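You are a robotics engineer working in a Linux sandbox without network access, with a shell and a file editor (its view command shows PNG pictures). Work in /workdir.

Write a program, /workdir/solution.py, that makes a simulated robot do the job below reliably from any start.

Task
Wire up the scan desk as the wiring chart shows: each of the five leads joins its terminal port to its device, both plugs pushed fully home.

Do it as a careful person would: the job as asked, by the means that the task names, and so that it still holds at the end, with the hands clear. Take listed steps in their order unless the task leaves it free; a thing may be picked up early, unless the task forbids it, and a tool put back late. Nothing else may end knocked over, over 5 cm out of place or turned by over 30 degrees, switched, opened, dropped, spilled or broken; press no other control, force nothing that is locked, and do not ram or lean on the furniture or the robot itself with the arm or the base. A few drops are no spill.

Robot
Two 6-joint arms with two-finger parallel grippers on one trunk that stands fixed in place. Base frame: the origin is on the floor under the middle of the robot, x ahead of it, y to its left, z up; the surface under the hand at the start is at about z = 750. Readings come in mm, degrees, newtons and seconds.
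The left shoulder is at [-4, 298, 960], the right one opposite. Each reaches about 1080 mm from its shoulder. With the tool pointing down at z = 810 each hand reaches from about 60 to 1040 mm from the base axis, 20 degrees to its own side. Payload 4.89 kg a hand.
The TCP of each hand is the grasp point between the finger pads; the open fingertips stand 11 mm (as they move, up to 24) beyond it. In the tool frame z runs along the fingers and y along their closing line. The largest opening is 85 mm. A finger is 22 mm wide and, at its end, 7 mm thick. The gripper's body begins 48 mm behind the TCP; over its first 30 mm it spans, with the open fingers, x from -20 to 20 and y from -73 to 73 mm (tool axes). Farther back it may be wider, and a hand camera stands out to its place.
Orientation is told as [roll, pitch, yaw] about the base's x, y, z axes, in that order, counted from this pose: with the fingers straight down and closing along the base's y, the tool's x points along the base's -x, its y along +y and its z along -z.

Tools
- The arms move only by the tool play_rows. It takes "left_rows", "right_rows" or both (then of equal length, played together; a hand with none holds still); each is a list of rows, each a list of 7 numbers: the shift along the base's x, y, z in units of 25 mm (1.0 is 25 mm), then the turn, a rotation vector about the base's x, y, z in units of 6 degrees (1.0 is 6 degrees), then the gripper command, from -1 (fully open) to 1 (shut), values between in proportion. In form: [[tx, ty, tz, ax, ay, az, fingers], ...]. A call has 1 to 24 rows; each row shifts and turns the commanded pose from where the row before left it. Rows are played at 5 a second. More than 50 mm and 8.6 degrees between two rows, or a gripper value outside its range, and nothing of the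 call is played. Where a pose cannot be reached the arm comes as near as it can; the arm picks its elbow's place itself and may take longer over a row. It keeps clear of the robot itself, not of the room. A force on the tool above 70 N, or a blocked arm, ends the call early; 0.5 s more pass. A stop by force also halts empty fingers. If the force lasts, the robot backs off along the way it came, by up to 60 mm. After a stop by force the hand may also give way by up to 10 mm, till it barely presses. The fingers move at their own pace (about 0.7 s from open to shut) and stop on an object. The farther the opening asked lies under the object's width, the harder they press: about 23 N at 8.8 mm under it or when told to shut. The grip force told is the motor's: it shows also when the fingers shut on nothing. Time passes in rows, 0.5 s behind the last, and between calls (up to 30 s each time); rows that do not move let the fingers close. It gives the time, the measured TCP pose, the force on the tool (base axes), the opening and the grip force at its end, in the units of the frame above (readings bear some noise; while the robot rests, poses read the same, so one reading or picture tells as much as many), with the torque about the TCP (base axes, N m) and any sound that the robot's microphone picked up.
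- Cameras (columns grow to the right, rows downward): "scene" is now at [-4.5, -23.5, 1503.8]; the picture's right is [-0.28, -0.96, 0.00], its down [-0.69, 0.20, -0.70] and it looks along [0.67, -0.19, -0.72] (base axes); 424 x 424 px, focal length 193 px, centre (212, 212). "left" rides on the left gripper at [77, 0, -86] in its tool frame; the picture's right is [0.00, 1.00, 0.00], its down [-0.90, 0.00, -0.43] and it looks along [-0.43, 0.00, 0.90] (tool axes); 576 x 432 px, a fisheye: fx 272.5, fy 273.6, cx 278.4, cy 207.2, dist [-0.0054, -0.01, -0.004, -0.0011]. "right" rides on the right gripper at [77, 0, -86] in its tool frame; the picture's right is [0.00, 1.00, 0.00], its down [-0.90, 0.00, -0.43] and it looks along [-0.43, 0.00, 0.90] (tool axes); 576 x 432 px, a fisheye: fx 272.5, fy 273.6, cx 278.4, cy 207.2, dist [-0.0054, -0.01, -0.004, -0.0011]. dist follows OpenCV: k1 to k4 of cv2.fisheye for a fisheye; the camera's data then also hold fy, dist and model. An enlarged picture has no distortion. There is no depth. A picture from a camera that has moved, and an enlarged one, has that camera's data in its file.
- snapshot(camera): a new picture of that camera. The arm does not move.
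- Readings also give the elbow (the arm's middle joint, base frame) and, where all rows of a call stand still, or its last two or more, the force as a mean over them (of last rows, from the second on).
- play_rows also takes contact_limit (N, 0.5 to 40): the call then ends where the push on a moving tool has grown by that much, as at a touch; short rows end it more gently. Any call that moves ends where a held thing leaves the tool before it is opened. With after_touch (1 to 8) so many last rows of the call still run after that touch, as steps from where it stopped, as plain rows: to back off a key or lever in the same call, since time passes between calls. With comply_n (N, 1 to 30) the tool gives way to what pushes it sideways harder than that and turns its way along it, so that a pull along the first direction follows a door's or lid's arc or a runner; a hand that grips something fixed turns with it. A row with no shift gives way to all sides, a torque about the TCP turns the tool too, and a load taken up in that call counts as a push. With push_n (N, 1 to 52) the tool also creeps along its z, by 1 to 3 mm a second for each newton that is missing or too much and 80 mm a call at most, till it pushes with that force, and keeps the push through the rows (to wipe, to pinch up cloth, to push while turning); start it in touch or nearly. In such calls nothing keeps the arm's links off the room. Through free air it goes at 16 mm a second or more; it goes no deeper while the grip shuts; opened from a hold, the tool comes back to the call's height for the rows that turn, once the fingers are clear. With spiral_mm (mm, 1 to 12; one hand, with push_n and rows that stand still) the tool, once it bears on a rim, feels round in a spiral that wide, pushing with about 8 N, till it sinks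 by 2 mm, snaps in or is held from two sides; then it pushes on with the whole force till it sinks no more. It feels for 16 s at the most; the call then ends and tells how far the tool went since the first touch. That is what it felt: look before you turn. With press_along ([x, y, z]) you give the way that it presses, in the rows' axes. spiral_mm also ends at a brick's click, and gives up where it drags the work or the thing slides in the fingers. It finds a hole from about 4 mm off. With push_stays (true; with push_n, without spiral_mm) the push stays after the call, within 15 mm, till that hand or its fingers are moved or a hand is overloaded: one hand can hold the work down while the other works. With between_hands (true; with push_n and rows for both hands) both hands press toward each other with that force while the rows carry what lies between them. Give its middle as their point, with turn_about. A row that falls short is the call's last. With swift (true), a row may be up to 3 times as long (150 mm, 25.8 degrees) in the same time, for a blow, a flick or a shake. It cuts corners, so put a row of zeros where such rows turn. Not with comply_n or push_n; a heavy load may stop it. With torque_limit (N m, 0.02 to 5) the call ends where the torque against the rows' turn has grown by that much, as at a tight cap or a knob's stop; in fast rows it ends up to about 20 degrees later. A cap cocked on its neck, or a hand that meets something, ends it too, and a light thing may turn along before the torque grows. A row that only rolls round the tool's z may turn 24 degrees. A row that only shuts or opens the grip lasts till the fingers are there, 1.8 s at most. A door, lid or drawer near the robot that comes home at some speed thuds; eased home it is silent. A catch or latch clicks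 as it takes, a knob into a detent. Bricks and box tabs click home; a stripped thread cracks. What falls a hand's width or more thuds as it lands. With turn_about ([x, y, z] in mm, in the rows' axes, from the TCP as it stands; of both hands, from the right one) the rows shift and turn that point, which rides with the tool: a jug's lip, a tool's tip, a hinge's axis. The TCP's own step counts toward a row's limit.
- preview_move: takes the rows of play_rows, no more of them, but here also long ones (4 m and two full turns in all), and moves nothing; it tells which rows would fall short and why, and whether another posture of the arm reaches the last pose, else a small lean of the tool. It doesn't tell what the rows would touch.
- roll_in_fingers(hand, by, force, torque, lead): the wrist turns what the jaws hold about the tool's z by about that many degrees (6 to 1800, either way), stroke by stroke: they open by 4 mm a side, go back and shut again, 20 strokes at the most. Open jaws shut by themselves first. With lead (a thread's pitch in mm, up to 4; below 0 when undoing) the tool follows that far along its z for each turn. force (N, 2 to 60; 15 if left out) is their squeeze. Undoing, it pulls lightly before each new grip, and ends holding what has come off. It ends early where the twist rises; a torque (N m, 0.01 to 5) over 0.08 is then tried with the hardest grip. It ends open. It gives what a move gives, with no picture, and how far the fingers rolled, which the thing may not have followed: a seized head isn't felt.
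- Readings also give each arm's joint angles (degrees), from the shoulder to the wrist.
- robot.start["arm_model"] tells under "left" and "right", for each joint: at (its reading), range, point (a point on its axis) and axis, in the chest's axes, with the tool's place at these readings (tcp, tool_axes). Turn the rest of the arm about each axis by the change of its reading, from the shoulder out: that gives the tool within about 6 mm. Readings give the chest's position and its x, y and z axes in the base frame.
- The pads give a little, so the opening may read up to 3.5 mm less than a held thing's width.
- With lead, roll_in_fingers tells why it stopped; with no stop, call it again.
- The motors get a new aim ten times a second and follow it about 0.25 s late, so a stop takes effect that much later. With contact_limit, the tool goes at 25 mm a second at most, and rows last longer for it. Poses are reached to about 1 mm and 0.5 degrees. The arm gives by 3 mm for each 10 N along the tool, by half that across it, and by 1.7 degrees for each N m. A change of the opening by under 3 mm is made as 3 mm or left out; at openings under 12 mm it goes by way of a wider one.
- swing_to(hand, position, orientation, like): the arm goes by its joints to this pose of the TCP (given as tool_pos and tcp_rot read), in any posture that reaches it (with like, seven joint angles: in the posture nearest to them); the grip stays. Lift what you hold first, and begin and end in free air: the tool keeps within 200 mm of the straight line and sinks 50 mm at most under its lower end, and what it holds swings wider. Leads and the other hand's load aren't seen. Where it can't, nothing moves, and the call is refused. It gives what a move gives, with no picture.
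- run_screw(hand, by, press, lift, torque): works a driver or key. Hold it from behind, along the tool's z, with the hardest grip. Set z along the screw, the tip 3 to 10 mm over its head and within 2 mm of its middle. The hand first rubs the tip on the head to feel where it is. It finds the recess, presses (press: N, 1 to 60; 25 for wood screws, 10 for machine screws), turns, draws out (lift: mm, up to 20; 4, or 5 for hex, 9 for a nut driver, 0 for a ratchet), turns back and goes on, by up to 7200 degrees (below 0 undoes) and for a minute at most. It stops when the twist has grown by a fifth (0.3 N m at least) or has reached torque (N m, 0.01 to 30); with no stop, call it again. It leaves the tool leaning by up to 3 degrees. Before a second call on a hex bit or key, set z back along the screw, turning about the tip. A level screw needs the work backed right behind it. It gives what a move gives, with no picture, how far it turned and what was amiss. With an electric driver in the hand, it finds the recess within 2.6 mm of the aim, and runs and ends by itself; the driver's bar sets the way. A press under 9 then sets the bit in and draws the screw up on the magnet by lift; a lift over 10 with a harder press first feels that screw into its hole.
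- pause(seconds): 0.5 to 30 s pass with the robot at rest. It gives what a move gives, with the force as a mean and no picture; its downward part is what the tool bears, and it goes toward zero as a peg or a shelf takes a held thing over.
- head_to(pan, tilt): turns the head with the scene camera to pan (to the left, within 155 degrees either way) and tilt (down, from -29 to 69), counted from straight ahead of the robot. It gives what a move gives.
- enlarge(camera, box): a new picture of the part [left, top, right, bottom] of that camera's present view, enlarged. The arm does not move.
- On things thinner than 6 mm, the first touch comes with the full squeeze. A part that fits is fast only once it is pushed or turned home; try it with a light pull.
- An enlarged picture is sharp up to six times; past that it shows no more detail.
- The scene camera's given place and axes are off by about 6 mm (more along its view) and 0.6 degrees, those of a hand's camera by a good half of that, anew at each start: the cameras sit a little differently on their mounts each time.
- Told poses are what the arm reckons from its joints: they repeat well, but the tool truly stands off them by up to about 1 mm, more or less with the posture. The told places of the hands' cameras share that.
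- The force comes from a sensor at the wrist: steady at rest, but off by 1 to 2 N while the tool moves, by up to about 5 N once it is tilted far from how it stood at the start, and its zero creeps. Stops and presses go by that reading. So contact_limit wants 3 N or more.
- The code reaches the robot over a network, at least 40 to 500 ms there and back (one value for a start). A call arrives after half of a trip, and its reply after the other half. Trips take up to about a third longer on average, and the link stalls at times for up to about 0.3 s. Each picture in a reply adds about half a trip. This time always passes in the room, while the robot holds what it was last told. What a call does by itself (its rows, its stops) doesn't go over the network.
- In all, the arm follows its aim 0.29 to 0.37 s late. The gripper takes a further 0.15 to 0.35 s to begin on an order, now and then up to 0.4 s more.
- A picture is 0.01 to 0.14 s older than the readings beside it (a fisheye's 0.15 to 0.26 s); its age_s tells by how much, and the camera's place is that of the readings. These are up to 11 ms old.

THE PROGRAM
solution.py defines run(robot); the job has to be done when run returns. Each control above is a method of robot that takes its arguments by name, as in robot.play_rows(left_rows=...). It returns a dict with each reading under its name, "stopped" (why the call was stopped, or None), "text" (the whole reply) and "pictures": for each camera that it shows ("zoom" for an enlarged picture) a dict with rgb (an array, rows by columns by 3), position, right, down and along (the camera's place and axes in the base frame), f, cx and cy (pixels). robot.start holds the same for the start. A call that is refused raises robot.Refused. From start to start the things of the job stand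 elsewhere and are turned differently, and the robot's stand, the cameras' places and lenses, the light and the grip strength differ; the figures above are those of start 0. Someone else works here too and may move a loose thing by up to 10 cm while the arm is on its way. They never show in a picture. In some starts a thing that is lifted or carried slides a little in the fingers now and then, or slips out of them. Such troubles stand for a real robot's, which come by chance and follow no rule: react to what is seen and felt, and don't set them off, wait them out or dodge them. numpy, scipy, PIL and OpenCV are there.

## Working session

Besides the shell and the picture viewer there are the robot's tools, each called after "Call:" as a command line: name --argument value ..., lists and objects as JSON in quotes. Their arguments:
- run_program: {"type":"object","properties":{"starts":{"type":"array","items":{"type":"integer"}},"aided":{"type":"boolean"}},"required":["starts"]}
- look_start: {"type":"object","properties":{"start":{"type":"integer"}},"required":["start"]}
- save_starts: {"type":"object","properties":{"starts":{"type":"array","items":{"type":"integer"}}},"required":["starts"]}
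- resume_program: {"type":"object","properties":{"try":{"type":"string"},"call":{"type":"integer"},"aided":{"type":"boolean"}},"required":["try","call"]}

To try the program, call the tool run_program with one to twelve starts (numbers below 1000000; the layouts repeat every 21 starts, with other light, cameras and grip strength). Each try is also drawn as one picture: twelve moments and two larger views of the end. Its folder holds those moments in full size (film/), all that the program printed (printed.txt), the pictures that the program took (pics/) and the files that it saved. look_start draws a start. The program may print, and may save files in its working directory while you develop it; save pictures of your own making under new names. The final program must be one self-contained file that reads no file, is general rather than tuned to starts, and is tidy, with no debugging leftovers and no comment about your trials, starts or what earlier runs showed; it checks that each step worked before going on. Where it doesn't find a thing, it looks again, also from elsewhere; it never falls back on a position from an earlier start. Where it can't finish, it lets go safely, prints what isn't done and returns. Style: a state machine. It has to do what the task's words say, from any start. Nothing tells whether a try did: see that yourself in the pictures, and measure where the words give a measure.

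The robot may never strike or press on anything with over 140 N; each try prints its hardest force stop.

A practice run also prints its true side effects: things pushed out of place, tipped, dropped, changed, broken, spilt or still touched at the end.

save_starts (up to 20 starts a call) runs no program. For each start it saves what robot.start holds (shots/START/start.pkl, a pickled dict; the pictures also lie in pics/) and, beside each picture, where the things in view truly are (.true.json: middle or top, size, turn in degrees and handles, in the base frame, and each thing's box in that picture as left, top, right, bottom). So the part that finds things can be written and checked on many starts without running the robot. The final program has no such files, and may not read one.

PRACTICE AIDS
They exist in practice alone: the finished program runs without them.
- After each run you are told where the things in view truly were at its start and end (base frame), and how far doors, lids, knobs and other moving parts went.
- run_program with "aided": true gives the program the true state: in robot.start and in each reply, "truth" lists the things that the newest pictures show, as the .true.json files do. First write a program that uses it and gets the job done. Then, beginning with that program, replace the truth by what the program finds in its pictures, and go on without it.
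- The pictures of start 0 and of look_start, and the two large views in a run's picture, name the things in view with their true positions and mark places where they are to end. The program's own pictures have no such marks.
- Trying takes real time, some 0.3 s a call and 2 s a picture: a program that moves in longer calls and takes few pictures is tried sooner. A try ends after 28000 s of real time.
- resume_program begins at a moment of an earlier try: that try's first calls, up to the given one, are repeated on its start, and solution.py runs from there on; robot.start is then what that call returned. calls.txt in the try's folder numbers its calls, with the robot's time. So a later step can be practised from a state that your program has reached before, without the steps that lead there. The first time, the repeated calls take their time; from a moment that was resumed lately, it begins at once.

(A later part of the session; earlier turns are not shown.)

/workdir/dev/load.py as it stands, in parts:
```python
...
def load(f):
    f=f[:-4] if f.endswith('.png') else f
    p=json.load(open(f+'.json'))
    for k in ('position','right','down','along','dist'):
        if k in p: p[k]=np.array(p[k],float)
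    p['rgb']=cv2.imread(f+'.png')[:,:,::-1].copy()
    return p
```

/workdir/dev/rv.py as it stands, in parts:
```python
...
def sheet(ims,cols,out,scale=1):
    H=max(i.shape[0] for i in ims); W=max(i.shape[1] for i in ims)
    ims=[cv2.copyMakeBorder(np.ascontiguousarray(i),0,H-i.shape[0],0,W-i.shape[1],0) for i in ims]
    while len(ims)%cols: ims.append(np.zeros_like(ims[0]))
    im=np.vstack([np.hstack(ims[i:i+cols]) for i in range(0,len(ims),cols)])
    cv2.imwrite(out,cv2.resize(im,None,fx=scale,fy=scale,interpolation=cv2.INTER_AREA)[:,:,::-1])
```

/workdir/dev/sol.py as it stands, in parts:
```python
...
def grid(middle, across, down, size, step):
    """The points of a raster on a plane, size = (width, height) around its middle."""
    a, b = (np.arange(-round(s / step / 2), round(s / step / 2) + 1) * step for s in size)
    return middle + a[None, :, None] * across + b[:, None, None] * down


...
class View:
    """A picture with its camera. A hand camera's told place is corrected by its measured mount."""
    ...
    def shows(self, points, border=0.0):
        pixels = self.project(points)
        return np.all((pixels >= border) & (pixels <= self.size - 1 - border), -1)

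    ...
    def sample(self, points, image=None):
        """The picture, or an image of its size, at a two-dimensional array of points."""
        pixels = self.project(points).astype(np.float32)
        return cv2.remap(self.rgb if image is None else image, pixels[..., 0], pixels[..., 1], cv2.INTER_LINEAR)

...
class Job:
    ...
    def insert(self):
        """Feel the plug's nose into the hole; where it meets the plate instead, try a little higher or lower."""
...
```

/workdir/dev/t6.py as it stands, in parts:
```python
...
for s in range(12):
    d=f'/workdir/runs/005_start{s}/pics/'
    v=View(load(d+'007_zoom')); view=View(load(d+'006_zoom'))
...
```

View /tmp/o.png

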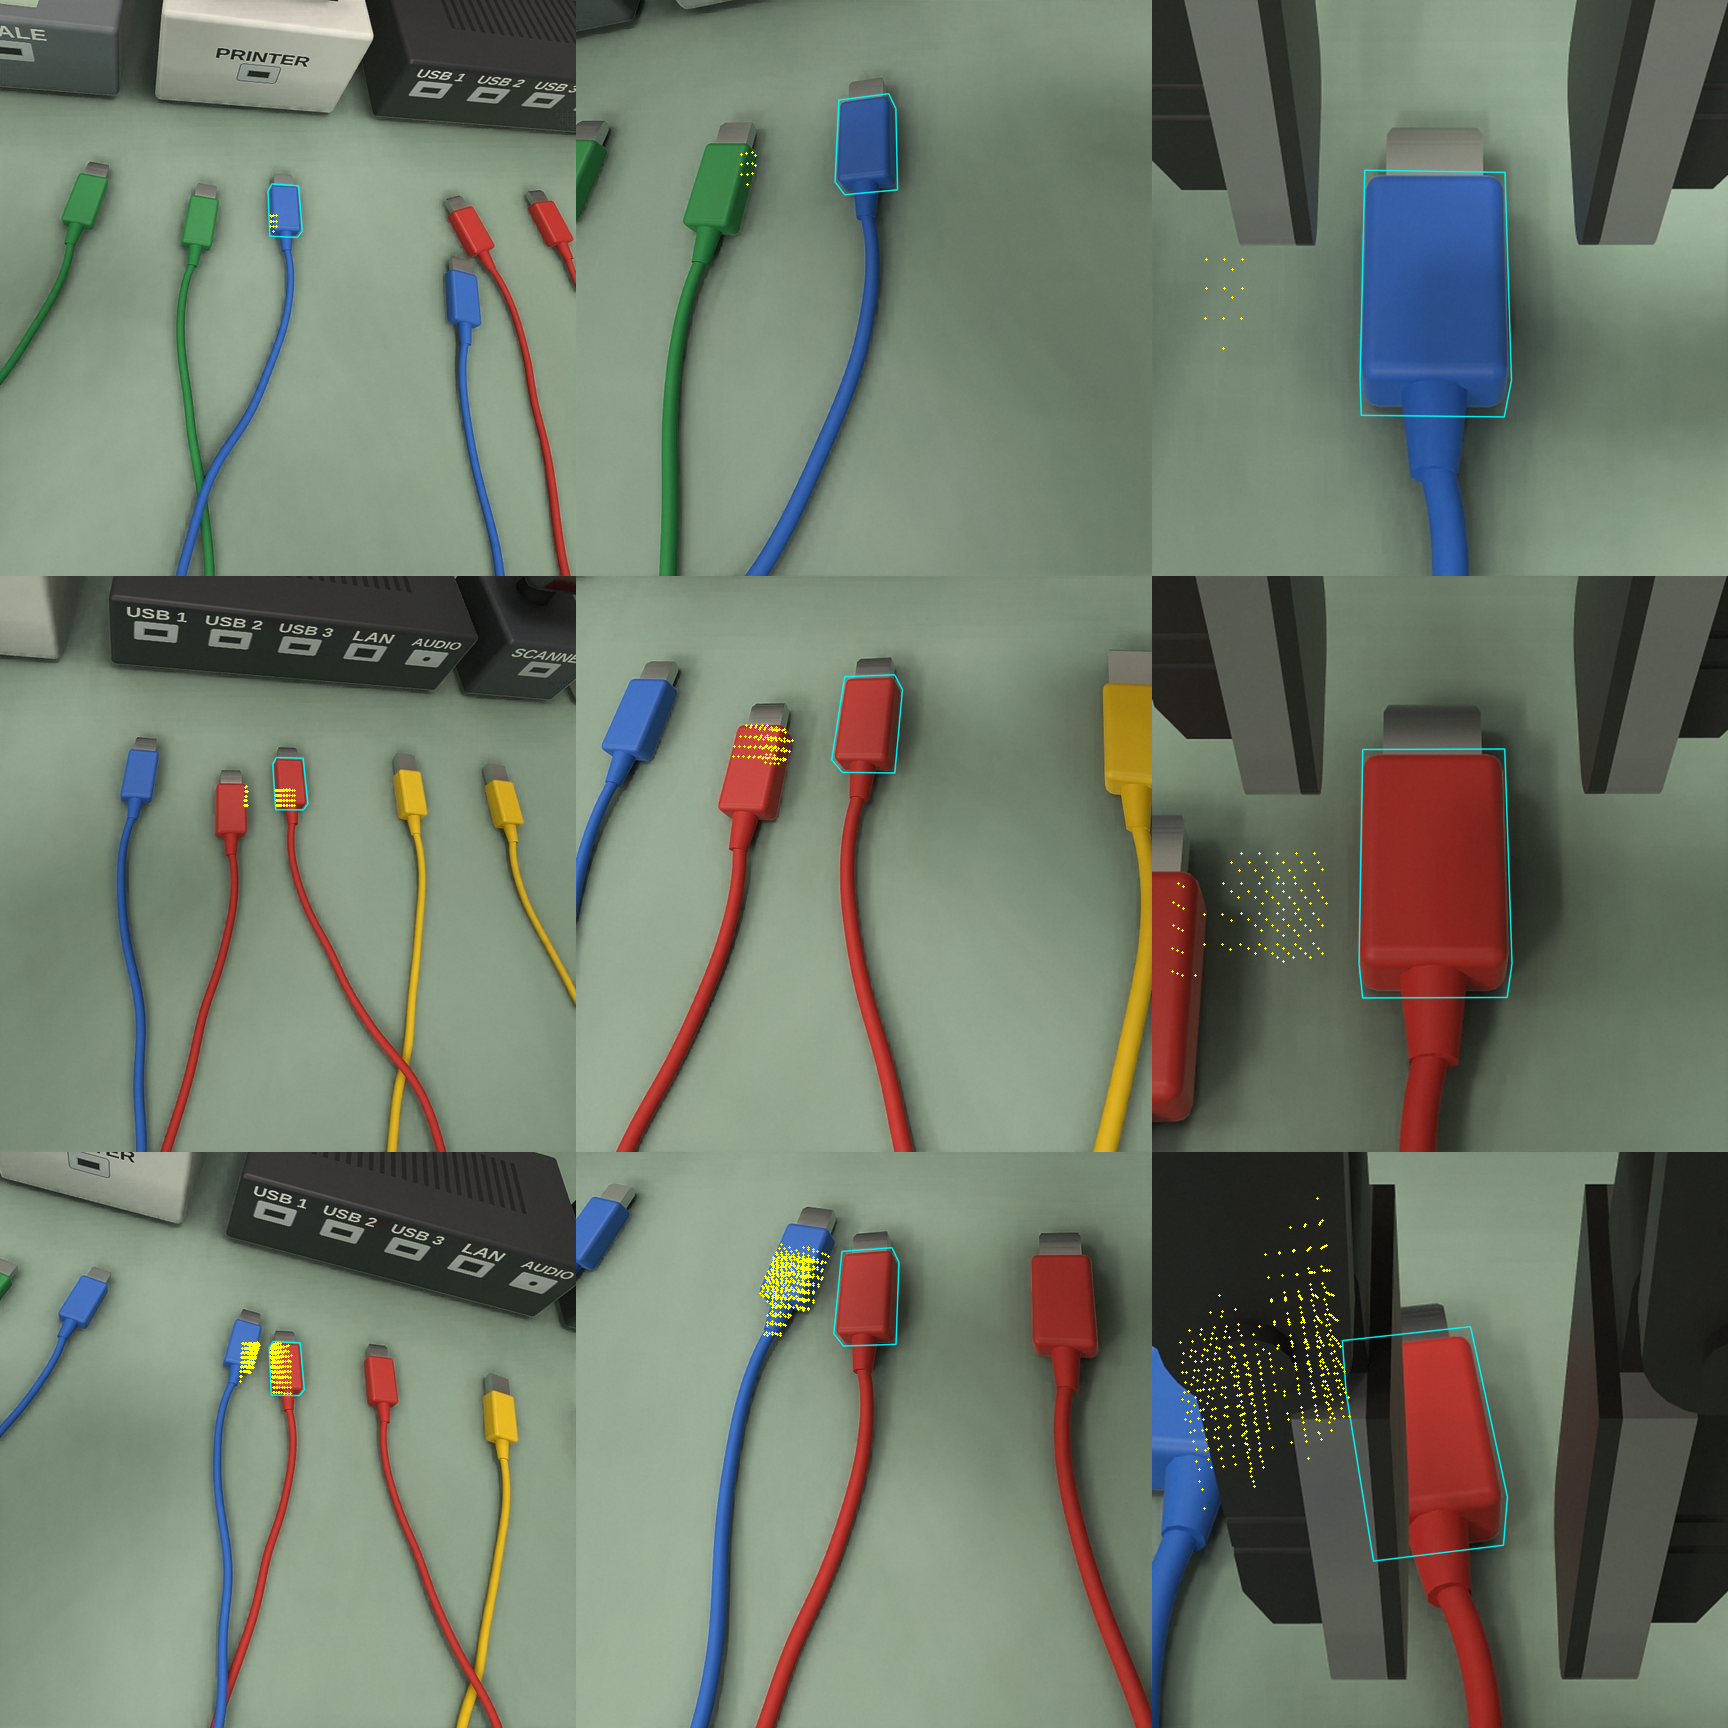

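```bash
cd /workdir && python - <<'EOF'
import re
L=open('runs/013_start3/log.txt').read().split('\n')
on=False;k=0;out=[]
for l in L:
    if l.startswith('== aim'): k+=1; out.append('#%d %s'%(k,l))
    if l.startswith('== press'): on=True
    elif l.startswith('=='): on=False
    if on and l.startswith('    .'):
        m=re.search(r'p \[(.*?)\] e \[(.*?)\] F \[(.*?)\] w (\S+)(.*)',l)
        out.append('   '+' | '.join(m.groups())[:90])
    elif on and ('pressed' in l or '!!' in l): out.append(l)
print('\n'.join(o for o in out if True)[:9000])
EOF
```

```text
#1 == aim 1
#2 == aim 2
#3 == aim 5
#4 == aim 5
   881.3 -276.0 811.8 | -1.3 0.0 -0.2 | -2.6 1.8 -0.1 | 14.90 |  
   881.9 -276.0 811.9 | -1.9 0.0 -0.1 | -4.9 2.2 0.6 | 14.90 |  
   883.8 -275.8 812.0 | -1.2 0.2 0.0 | -2.0 2.2 -1.1 | 14.90 |  
   884.3 -275.8 811.9 | -1.9 0.2 -0.1 | -3.7 2.0 0.6 | 14.90 |  
   885.2 -275.9 812.2 | -2.2 0.1 0.2 | -6.9 2.1 1.1 | 14.90 |  
   885.7 -275.9 812.3 | -2.9 0.1 0.3 | -9.3 2.0 0.9 | 14.90 |  
   886.2 -275.9 812.1 | -3.6 0.1 0.1 | -11.3 2.1 1.5 | 14.90 |  
   887.1 -276.1 812.2 | -3.9 -0.1 0.2 | -14.2 2.1 2.0 | 14.90 |  
   887.4 -276.1 812.2 | -4.8 -0.1 0.2 | -15.3 2.0 2.0 | 14.90 |  
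   890.7 -275.8 812.1 | -2.7 0.2 0.1 | -8.8 2.2 0.8 | 14.90 |   heard: snap
   890.9 -275.8 812.2 | -3.7 0.2 0.2 | -12.1 1.7 1.4 | 14.90 |  
   pressed nose [14.1 1.0 -1.6]
   890.7 -275.8 812.0 | -0.2 0.0 -0.2 | 0.4 1.4 -0.5 | 14.90 |  
   890.9 -275.9 812.5 | 0.0 -0.1 0.3 | 1.3 1.5 0.4 | 24.00 |  
   874.1 -276.4 854.4 | 0.3 -0.7 0.6 | 2.0 1.4 -0.4 | 24.00 |  
#5 == aim 8
   883.3 -517.5 813.8 | -1.2 0.0 0.1 | 1.2 1.3 -2.5 | 14.90 |  
   883.6 -517.5 813.9 | -2.1 0.0 0.2 | -1.9 1.7 -2.4 | 14.90 |  
   884.5 -517.6 813.5 | -2.4 -0.1 -0.2 | -2.9 2.4 -2.3 | 14.90 |  
   885.1 -517.7 813.7 | -3.0 -0.2 0.0 | -5.1 2.3 -2.3 | 14.90 |  
   885.6 -517.7 813.7 | -3.7 -0.2 0.0 | -7.3 2.7 -2.0 | 14.90 |  
   886.4 -517.6 814.0 | -4.1 -0.1 0.3 | -10.2 3.2 -1.3 | 14.90 |  
   886.7 -517.6 814.1 | -5.0 -0.1 0.4 | -11.4 3.2 -1.3 | 14.90 |  
   887.4 -517.7 813.9 | -5.5 -0.2 0.2 | -13.8 3.6 -1.2 | 14.90 |  
   891.0 -517.6 813.6 | -3.1 -0.1 -0.1 | -7.5 1.5 -2.1 | 14.90 |   heard: snap
   891.3 -517.6 813.7 | -4.0 -0.1 0.0 | -9.3 2.5 -1.4 | 14.90 |  
   pressed nose [14.4 0.7 -2.5]
   891.1 -517.6 813.4 | -0.2 0.0 -0.3 | 4.0 1.1 -3.5 | 14.90 |  
   891.1 -517.5 813.4 | -0.2 0.1 -0.3 | 1.1 1.5 -0.1 | 24.00 |  
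   873.6 -518.0 856.4 | -0.8 -0.7 1.0 | 1.8 1.8 0.2 | 24.00 |  
#6 == aim 0
   883.6 123.4 819.5 | -1.2 -0.1 0.1 | -3.8 -0.2 1.5 | 17.30 |  
   883.7 123.5 819.5 | -2.3 0.0 0.1 | -7.6 0.8 2.2 | 17.30 |  
   883.8 123.3 819.6 | -3.4 -0.2 0.2 | -13.7 0.5 2.9 | 16.70 |  
   883.9 123.2 819.6 | -4.5 -0.3 0.2 | -17.0 0.3 3.6 | 16.70 |  
   883.9 123.1 819.7 | -5.7 -0.4 0.3 | -20.0 0.8 4.2 | 16.70 |  
   884.0 123.1 819.7 | -6.8 -0.4 0.3 | -22.8 2.1 5.0 | 16.70 |  
   884.1 123.0 819.8 | -7.9 -0.5 0.4 | -26.3 2.7 5.1 | 16.70 |  
   884.2 123.1 819.9 | -9.0 -0.4 0.5 | -30.0 1.7 5.3 | 16.70 |  
   884.3 123.0 820.0 | -10.1 -0.5 0.6 | -33.4 2.0 5.7 | 16.70 |  
   pressed nose [3.8 -1.4 0.6]
   883.5 123.0 820.4 | -0.8 0.0 0.4 | -4.2 -1.4 1.1 | 16.70 |  
!! the plug did not snap home
#7 == aim 0
   886.8 124.6 814.3 | -1.2 0.0 0.1 | -4.5 -0.3 -1.5 | 17.30 |  
   887.0 124.6 814.4 | -2.2 0.0 0.2 | -8.1 0.5 -1.6 | 17.30 |  
   887.7 124.5 814.2 | -2.7 -0.1 0.0 | -11.3 1.7 -1.1 | 17.30 |  
   888.7 124.5 814.4 | -2.9 -0.1 0.2 | -11.3 1.4 -0.6 | 16.70 |  
   889.2 124.6 814.4 | -3.6 0.0 0.2 | -13.5 0.0 -0.2 | 16.70 |  
   889.9 124.8 814.4 | -4.1 0.2 0.2 | -15.4 0.4 -0.2 | 16.70 |  
   893.3 124.6 814.2 | -1.9 0.0 0.0 | -8.6 0.7 -2.3 | 16.70 |   heard: snap
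   893.8 124.3 814.3 | -2.6 -0.3 0.1 | -10.6 1.4 -2.2 | 16.70 |  
   pressed nose [11.3 -0.3 -1.3]
   893.6 124.4 814.1 | -0.2 0.1 -0.2 | -1.6 -0.6 -3.4 | 16.70 |  
   893.7 124.7 815.1 | -0.1 0.4 0.8 | 0.1 -0.8 0.9 | 25.90 |  
   877.5 124.5 857.3 | -0.1 0.0 1.0 | -0.3 -0.7 0.2 | 25.90 |  
#8 == aim 3
   883.4 -186.0 816.5 | -1.2 0.1 0.3 | -2.5 1.3 -3.4 | 16.70 |  
   884.4 -186.0 816.4 | -1.4 0.1 0.2 | -2.6 1.8 -2.4 | 16.70 |  
   885.5 -186.1 816.1 | -1.5 0.0 -0.1 | -4.6 1.6 -2.1 | 16.70 |  
   886.2 -186.1 816.2 | -2.0 0.0 0.0 | -7.6 1.3 -2.8 | 16.70 |  
   887.0 -186.1 816.4 | -2.4 0.0 0.2 | -8.5 1.2 -1.5 | 16.70 |  
   887.8 -186.0 816.2 | -2.8 0.1 0.0 | -10.2 0.1 -1.2 | 16.70 |  
   888.0 -186.1 816.2 | -3.8 0.0 0.0 | -12.2 1.0 -0.9 | 16.70 |  
   888.5 -185.9 816.5 | -4.5 0.2 0.3 | -14.1 -0.8 0.2 | 16.70 |  
   891.9 -185.8 816.3 | -2.3 0.3 0.1 | -8.1 0.3 -1.1 | 16.70 |   heard: snap
   892.0 -185.8 816.3 | -3.4 0.3 0.1 | -8.2 1.3 -2.3 | 16.70 |  
   pressed nose [13.2 0.4 -2.0]
   891.9 -185.8 816.2 | -0.1 0.0 -0.1 | -0.3 1.5 -5.3 | 16.70 |  
   891.9 -185.8 816.2 | -0.1 0.0 -0.1 | 0.9 1.2 0.3 | 25.90 |  
   877.2 -185.6 860.7 | 0.1 0.0 1.9 | 1.1 1.4 -0.1 | 25.90 |  
#9 == aim 9
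   885.3 -643.5 817.2 | -1.3 -0.1 0.2 | 0.9 0.6 -1.0 | 10.80 |  
   885.5 -643.4 817.5 | -2.3 0.0 0.5 | -2.3 -0.3 -0.9 | 10.80 |  
   886.7 -643.5 817.2 | -2.3 -0.1 0.2 | -3.0 -0.2 -0.2 | 10.80 |  
   887.1 -643.5 817.4 | -3.1 -0.1 0.4 | -5.5 0.5 -0.7 | 10.80 |  
   888.0 -643.4 817.6 | -3.4 0.0 0.6 | -8.5 1.1 0.3 | 10.80 |  
   888.3 -643.4 817.6 | -4.3 0.0 0.6 | -10.2 1.3 0.7 | 10.80 |  
   888.6 -643.6 817.6 | -5.2 -0.2 0.6 | -13.5 2.0 0.4 | 10.80 |  
   889.1 -643.8 817.7 | -5.9 -0.4 0.7 | -14.8 1.9 0.6 | 10.80 |  
   890.0 -643.7 817.3 | -6.2 -0.3 0.3 | -16.6 2.4 -0.1 | 10.80 |  
   890.2 -643.7 817.3 | -7.2 -0.3 0.3 | -19.2 2.6 -0.1 | 10.80 |  
   894.2 -643.3 817.2 | -4.4 0.1 0.2 | -11.8 1.8 -2.0 | 10.80 |   heard: snap
   894.3 -643.4 817.3 | -5.5 0.0 0.3 | -16.7 2.6 -1.3 | 10.80 |  
   pressed nose [14.0 -0.4 0.6]
   893.9 -643.2 817.2 | -0.4 0.2 -0.1 | 2.6 0.7 -2.9 | 10.80 |  
   892.7 -643.4 818.1 | -1.6 0.0 0.8 | 1.1 1.4 0.5 | 19.70 |  
   877.3 -643.0 859.8 | -1.2 0.5 0.4 | 1.3 1.0 0.4 | 19.70 |  
#10 == aim 6
   884.0 -321.4 817.9 | -1.4 0.0 0.0 | 0.1 1.0 0.4 | 10.80 |  
   884.2 -321.4 818.0 | -2.4 0.0 0.1 | -2.8 1.1 0.6 | 10.80 |  
   885.9 -321.5 817.8 | -1.9 -0.1 -0.1 | -4.6 1.1 0.7 | 10.80 |  
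   885.9 -321.5 817.8 | -3.1 -0.1 -0.1 | -5.7 1.3 1.2 | 10.80 |  
   886.1 -321.3 817.9 | -4.1 0.1 0.0 | -8.6 -0.4 1.7 | 10.80 |  
   886.8 -321.1 817.4 | -4.6 0.3 -0.5 | -9.4 -0.3 1.3 | 10.80 |  
   887.9 -321.1 817.0 | -4.7 0.3 -0.9 | -11.0 -0.5 2.0 | 10.80 |  
   888.6 -321.3 817.0 | -5.2 0.1 -0.9 | -14.4 -0.4 1.0 | 10.80 |  
   891.7 -321.1 816.7 | -3.3 0.3 -1.2 | -8.6 0.3 -0.3 | 10.80 |   heard: snap
   892.7 -321.3 816.7 | -3.5 0.1 -1.2 | -8.6 1.7 0.8 | 10.80 |  
   pressed nose [14.0 -0.2 0.1]
   892.4 -321.3 816.3 | -0.3 0.0 -0.4 | 3.5 1.1 -1.0 | 10.80 |  
   891.7 -321.4 816.4 | -1.0 -0.1 -0.3 | 0.8 1.3 -0.3 | 19.70 |  
   876.4 -321.6 858.7 | -0.9 0.0 -0.3 | 0.9 0.6 0.2 | 19.70 |  
#11 == aim 2
#12 == aim 2
#13 == aim 1
#14 == aim 1
#15 == aim 1
#16 == aim 2
#17 == aim 1
#18 == aim 2
#19 == aim 2
#20 == aim 1
```

```bash
cd /workdir && ls shots/0 shots/0/pics; python - <<'EOF'
import json,glob
t=json.load(open(glob.glob('shots/0/pics/*right.true.json')[0]))
print(str(t)[:1500])
EOF
ls runs/005_start1/pics; sed -n 1,37p dev/m1.py
```

```text
shots/0:
pics
start.pkl

shots/0/pics:
000_left.json
000_left.png
000_left.true.json
000_right.json
000_right.png
000_right.true.json
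000_scene.json
000_scene.png
000_scene.true.json
{'time_s': 0.0, 'things': [{'name': 'green lead', 'centre': [646.0, -17.0, 752.0], 'corners': [[762.0, -52.0, 755.0], [763.0, 14.0, 755.0], [573.0, 30.0, 752.0], [576.0, -65.0, 752.0]], 'top_z': 755.0, 'box': [498, 140, 545, 238]}, {'name': 'green plug', 'centre': [785.0, 14.0, 755.0], 'size': [17.0, 10.0, 47.0], 'yaw': -91.0, 'tilt': 90, 'foot_top_z': [750.0, 760.0], 'box': [509, 236, 519, 254]}, {'name': 'green plug', 'centre': [784.0, -52.0, 755.0], 'size': [17.0, 10.0, 47.0], 'yaw': -91.0, 'tilt': 90, 'foot_top_z': [750.0, 760.0], 'box': [493, 236, 504, 255]}, {'name': 'blue lead', 'centre': [724.0, -22.0, 756.0], 'corners': [[835.0, -78.0, 755.0], [848.0, -14.0, 755.0], [653.0, 37.0, 755.0], [635.0, -47.0, 753.0]], 'top_z': 763.0, 'box': [483, 178, 537, 270]}, {'name': 'blue plug', 'centre': [869.0, -18.0, 755.0], 'size': [17.0, 10.0, 47.0], 'yaw': -102.0, 'tilt': 90, 'foot_top_z': [750.0, 760.0], 'box': [488, 267, 500, 283]}, {'name': 'blue plug', 'centre': [856.0, -83.0, 755.0], 'size': [17.0, 10.0, 47.0], 'yaw': -102.0, 'tilt': 90, 'foot_top_z': [750.0, 760.0], 'box': [473, 265, 485, 282]}, {'name': 'red lead', 'centre': [721.0, -179.0, 752.0], 'corners': [[811.0, -261.0, 755.0], [840.0, -202.0, 755.0], [680.0, -99.0, 752.0], [635.0, -192.0, 752.0]], 'top_z': 755.0, 'box': [423, 177, 500, 276]}, {'name': 'red plug', 'centre': [860.0, -212.0, 755.0], 'size': [17.0, 10.0, 47.0], 'yaw': -117.0, 'tilt': 90, 'foot_top_z': [750.0, 760.0], 'box': [428, 272, 445, 291]}, {'nam
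000_left.json
000_left.png
000_right.json
000_right.png
000_scene.json
000_scene.png
005_scene.json
005_scene.png
006_zoom.json
006_zoom.png
007_zoom.json
007_zoom.png
008_zoom.json
008_zoom.png
import sys; sys.path.insert(0,'/workdir/dev')
from base import *; from load import *
P='/workdir/runs/006_start0/pics/'
def grid(im,res,step=5):
    im=im.copy(); H,W=im.shape[:2]
    for k in range(-40,41):
        x=int(round((W-1)/2+k*step/res)); y=int(round((H-1)/2+k*step/res))
        c=(255,255,0) if k==0 else (0,255,255)
        if 0<=x<W: im[::4,x]=c
        if 0<=y<H: im[y,::4]=c
    return im
def hole(f):
    p=load(P+f); g=p['rgb'].astype(float).mean(2)
    m=(g<(g[288-10:288+10,:].min()+g[288,150:420].max())/2).astype(np.uint8)
    n,l,st,c=cv2.connectedComponentsWithStats(m)
    k=min([i for i in range(1,n) if 500<st[i,4]<20000],key=lambda i:np.hypot(*(c[i]-288)))
    return p,c[k]
def tri(fs):
    A=np.zeros((3,3));b=np.zeros(3)
    for f in fs:
        p,c=hole(f); d=ray(p,c); M=np.eye(3)-np.outer(d,d); A+=M; b+=M@p['position']
    return np.linalg.solve(A,b).round(2)
print(tri(['006_zoom','009_zoom']),tri(['016_zoom','019_zoom']))
ims=[]
for f in ('005_zoom','010_zoom','011_zoom'):
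    p,c=hole(f); d=ray(p,c); X=p['position']+d*(914-p['position'][0])/d[0]; print(f,X)
    ims.append(grid(rectify(p,X,[0,-1,0],[0,0,-1],500,400,0.08),0.08))
a=np.hstack(ims)
ims=[]
for f,X,yaw in (('024_zoom',[828,-574,755.5],-13),('027_zoom',[845,-412,762],38),('030_zoom',[830,-271,759],-27)):
    p=load(P+f); t=np.radians(yaw); e=np.array([np.cos(t),np.sin(t),0]); n=np.array([np.sin(t),-np.cos(t),0])
    ims.append(grid(rectify(p,X,n,-e,500,700,0.1),0.1))
cv2.imwrite('/workdir/view/a.png',np.vstack([a,np.hstack(ims)])[:,:,::-1])
p=load(P+'036_zoom'); a=grid(rectify(p,[750,-250,970],[-1,0,0],[0,0,-1],700,700,0.33),0.33,10)
p=load(P+'037_zoom'); b=grid(rectify(p,[750,-241,900],[-1,0,0],[0,0,-1],400,700,0.1),0.1,5)
p=load(P+'041_zoom'); c=grid(rectify(p,[750,-239,900],[-1,0,0],[0,0,-1],700,700,0.1),0.1,5)
cv2.imwrite('/workdir/view/b.png',np.hstack([a,b,c])[:,:,::-1])
```

```bash
cd /workdir && cat > /tmp/a.py <<'EOF'
import sys; sys.path.insert(0,'/workdir/dev')
from rv import *; from load import load
ims=[]
for s in range(12):
    d=f'/workdir/runs/005_start{s}/pics/'
    pts=grid(np.array([770,-260,752.]),-Y,-X,(900,380),1.1)
    im=np.zeros(pts.shape[:2]+(3,),np.uint8)
    for f in ('007_zoom','008_zoom'):
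        v=View(load(d+f)); m=v.shows(pts); im[m]=v.sample(pts)[m]
    cv2.putText(im,str(s),(5,330),0,0.7,(255,255,0),2); ims.append(im)
sheet(ims,2,'/tmp/o.png',0.9)
EOF
python /tmp/a.py
```

```text
(no output)
```

View /tmp/o.png

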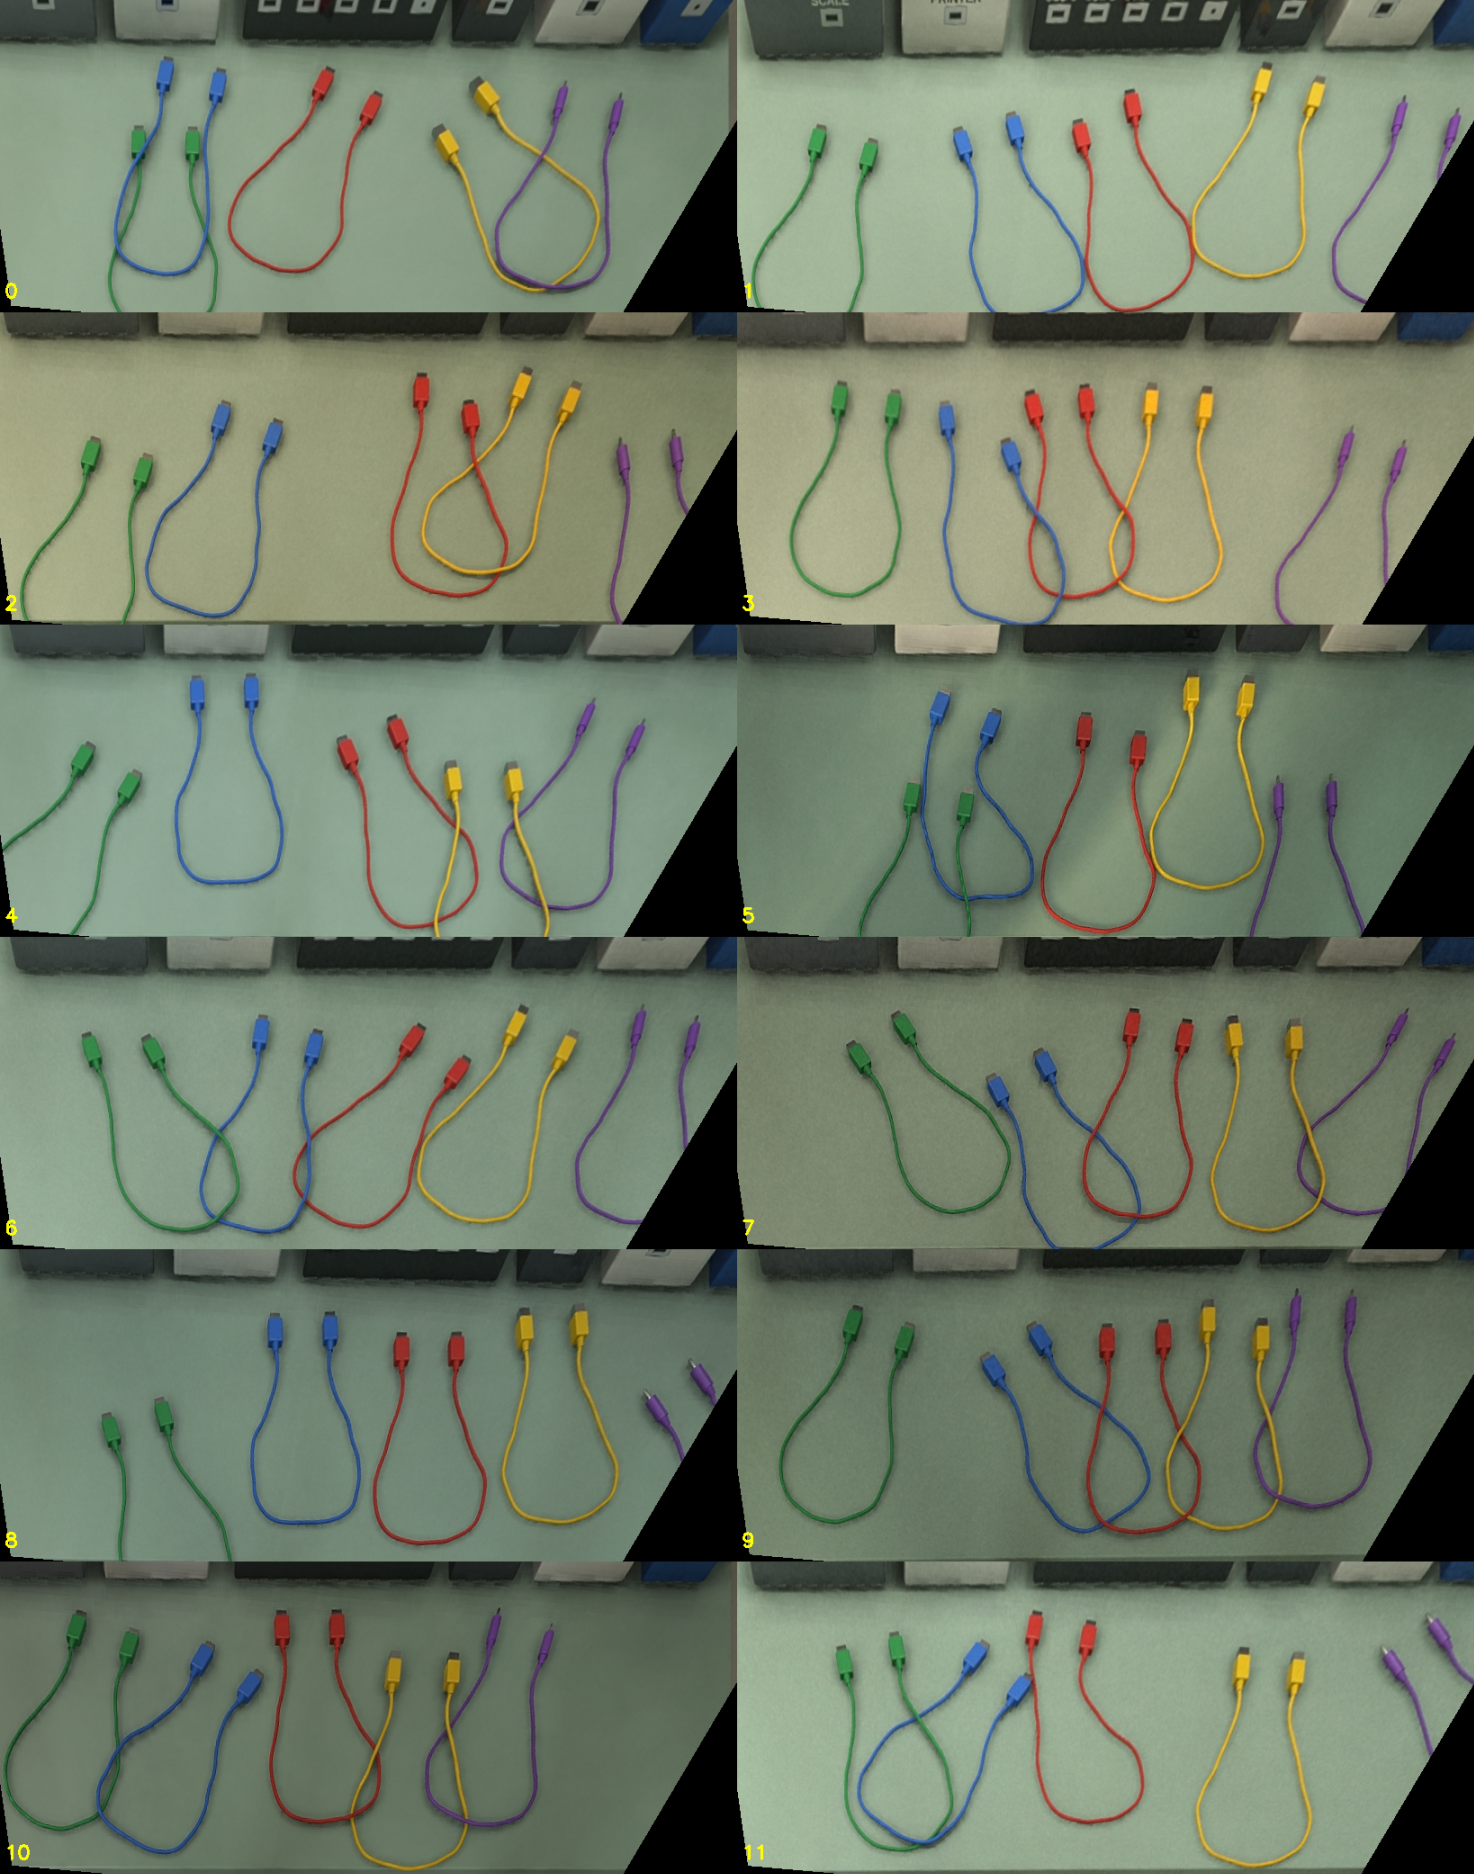

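```bash
cd /workdir && awk '/^== take 1/{c++} c==1' runs/013_start3/log.txt | grep -v -E 'held|truth' | head -48 | cut -c1-210
```

```text
== take 1
   cover [] [np.int64(0), np.int64(0)] [np.True_, np.True_]
    . 80.10 r 6 p [812.0 -59.8 817.3] e [1.0 1.2 -0.8] F [1.1 1.0 1.2] w 30.50 
   hover 25 (832.6 -57.8 755.2 | 1.3 0.5 7.7) 0.90
    . 81.40 r 1 p [811.1 -59.7 807.4] e [0.4 1.1 -0.5] F [0.8 0.8 0.8] w 30.50 
    . 83.30 r 5 p [811.2 -59.8 783.2] e [0.5 1.0 -0.7] F [0.5 0.8 0.5] w 30.50 
    . 84.90 r 4 p [811.3 -60.0 777.3] e [0.6 0.8 -0.6] F [1.1 0.9 0.7] w 30.50 
    . 86.50 r 2 p [811.2 -60.0 777.3] e [0.5 0.8 -0.6] F [0.5 1.1 0.8] w 17.30 
== carry 1
    . 89.60 r 11 p [869.0 -20.9 813.4] e [0.2 0.5 -0.8] F [0.4 1.1 0.5] w 17.30 
== aim 1
   hole 0.98 [-0.0 -0.3 0.4]
   tight (891.0 -20.9 791.5 | 0.0 0.2 0.9) 0.69
== insert 1
    . 91.50 r 4 p [881.2 -21.0 813.6] e [0.7 0.3 -1.0] F [0.3 1.3 0.3] w 17.30 
   off [-2.2 0.3 -0.9] rise 0.00
    . 93.00 r 12 p [882.8 -20.4 814.0] e [-9.7 0.9 -0.6] F [0.5 0.7 0.1] w 17.30 stopped in row 4 (right hand): the force on the tool changed by as much as was asked; the commanded pose now l
   nose [-0.6 0.9 -0.5]
    . 94.30 r 1 p [878.8 -20.8 814.0] e [-0.0 -0.4 0.0] F [1.1 1.0 0.0] w 17.30 
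    . 95.60 r 2 p [880.7 -21.2 815.0] e [0.2 0.1 -0.6] F [0.4 1.3 -0.2] w 17.30 
   off [-2.9 0.4 0.3] rise 1.00
    . 97.90 r 12 p [885.6 -21.4 815.1] e [-6.9 -0.1 -0.5] F [-0.5 1.7 -0.3] w 17.30 stopped in row 8 (right hand): the force on the tool changed by as much as was asked; the commanded pose now l
   nose [1.9 0.2 0.2]
    . 99.20 r 1 p [880.9 -22.1 815.6] e [-0.7 -0.7 0.5] F [0.9 1.5 0.4] w 17.30 
    . 100.50 r 2 p [879.7 -21.9 814.0] e [-0.8 -0.6 0.4] F [1.0 0.6 0.3] w 17.30 
   off [-3.7 -0.8 -0.4] rise -1.00
    . 102.70 r 12 p [884.1 -21.1 814.3] e [-8.4 0.2 0.7] F [0.1 1.5 0.1] w 17.30 stopped in row 8 (right hand): the force on the tool changed by as much as was asked; the commanded pose now l
   nose [0.7 0.0 -0.1]
    . 104.00 r 1 p [880.0 -21.3 814.3] e [-0.1 -0.2 0.0] F [1.4 1.1 0.3] w 17.30 
    . 105.20 r 2 p [881.1 -21.2 816.3] e [0.6 0.1 -0.3] F [1.0 1.3 0.1] w 17.30 
   off [-2.3 -0.1 1.9] rise 2.00
    . 107.50 r 12 p [885.1 -21.2 815.2] e [-7.4 0.1 -1.4] F [0.3 1.5 -0.1] w 16.70 stopped in row 8 (right hand): the force on the tool changed by as much as was asked; the commanded pose now l
   nose [1.6 0.0 0.6]
    . 108.80 r 1 p [881.3 -21.9 816.3] e [0.2 -0.7 1.1] F [1.2 0.7 0.3] w 16.70 
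    . 110.00 r 2 p [880.1 -21.5 814.0] e [-0.4 -0.2 1.4] F [1.2 0.9 0.4] w 16.70 
   off [-3.3 -0.0 -0.5] rise -2.00
    . 111.70 r 12 p [883.1 -22.0 814.8] e [-9.4 -0.7 2.2] F [0.3 1.2 1.2] w 16.70 stopped in row 5 (right hand): the force on the tool changed by as much as was asked; the commanded pose now l
   nose [-0.3 -0.5 0.4]
    . 113.00 r 1 p [878.7 -21.3 813.5] e [-0.4 0.7 -1.3] F [1.3 1.1 0.5] w 16.70 
    . 114.20 r 2 p [879.7 -21.4 816.6] e [-0.8 -0.1 -1.0] F [1.2 1.2 -0.5] w 16.70 
   off [-3.7 -0.3 2.1] rise 3.00
    . 116.70 r 12 p [885.7 -20.5 815.0] e [-6.8 0.8 -2.6] F [0.3 1.4 -2.2] w 16.70 stopped in row 9 (right hand): the force on the tool changed by as much as was asked; the commanded pose now l
   nose [2.2 0.7 0.5]
    . 118.00 r 1 p [881.6 -21.2 816.4] e [-0.1 -0.7 1.4] F [1.0 1.6 0.1] w 16.70 
    . 119.20 r 2 p [880.3 -22.0 813.3] e [-0.2 -0.7 1.7] F [0.9 0.9 0.1] w 16.70 
   off [-3.3 -0.8 -1.4] rise -3.00
    . 121.30 r 12 p [884.2 -21.3 814.6] e [-8.3 0.0 3.0] F [0.3 1.3 1.9] w 16.70 stopped in row 7 (right hand): the force on the tool changed by as much as was asked; the commanded pose now l
   nose [0.7 -0.1 -0.0]
```

```bash
cd /workdir && grep -rh "commanded pose now" runs/0{06,07,08,10}*/printed.txt runs/0{06,07,08,10}*/log.txt 2>/dev/null | cut -c1-400 | head -3; grep -h -o "stopped in.*" runs/013_start3/log.txt | sed 's/row [0-9]*//' | cut -c1-100 | sort | uniq -c; grep -h -o "heard.*" runs/013_start3/log.txt | sort | uniq -c
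```

```text
t=69.5 p=[879.7, -230.6, 775.9] r=[-0.1, -19.9, -20.2] F=[0.4, 0.1, 0.6] T=[-0.03, 0.01, 0.01] w=31.7 g=0.1 stopped in row 4 (right hand): the force on the tool changed by as much as was asked; the commanded pose now lies on the row's line, as far along as the tool got  ["stopped in row 4 (right hand): the force on the tool changed by as much as was asked; the commanded pose now lies on the row's 
      2 stopped in  (left hand): the force on the tool changed by as much as was asked; the commanded pose n
    106 stopped in  (right hand): the force on the tool changed by as much as was asked; the commanded pose 
      1 heard: pop
      6 heard: snap
```

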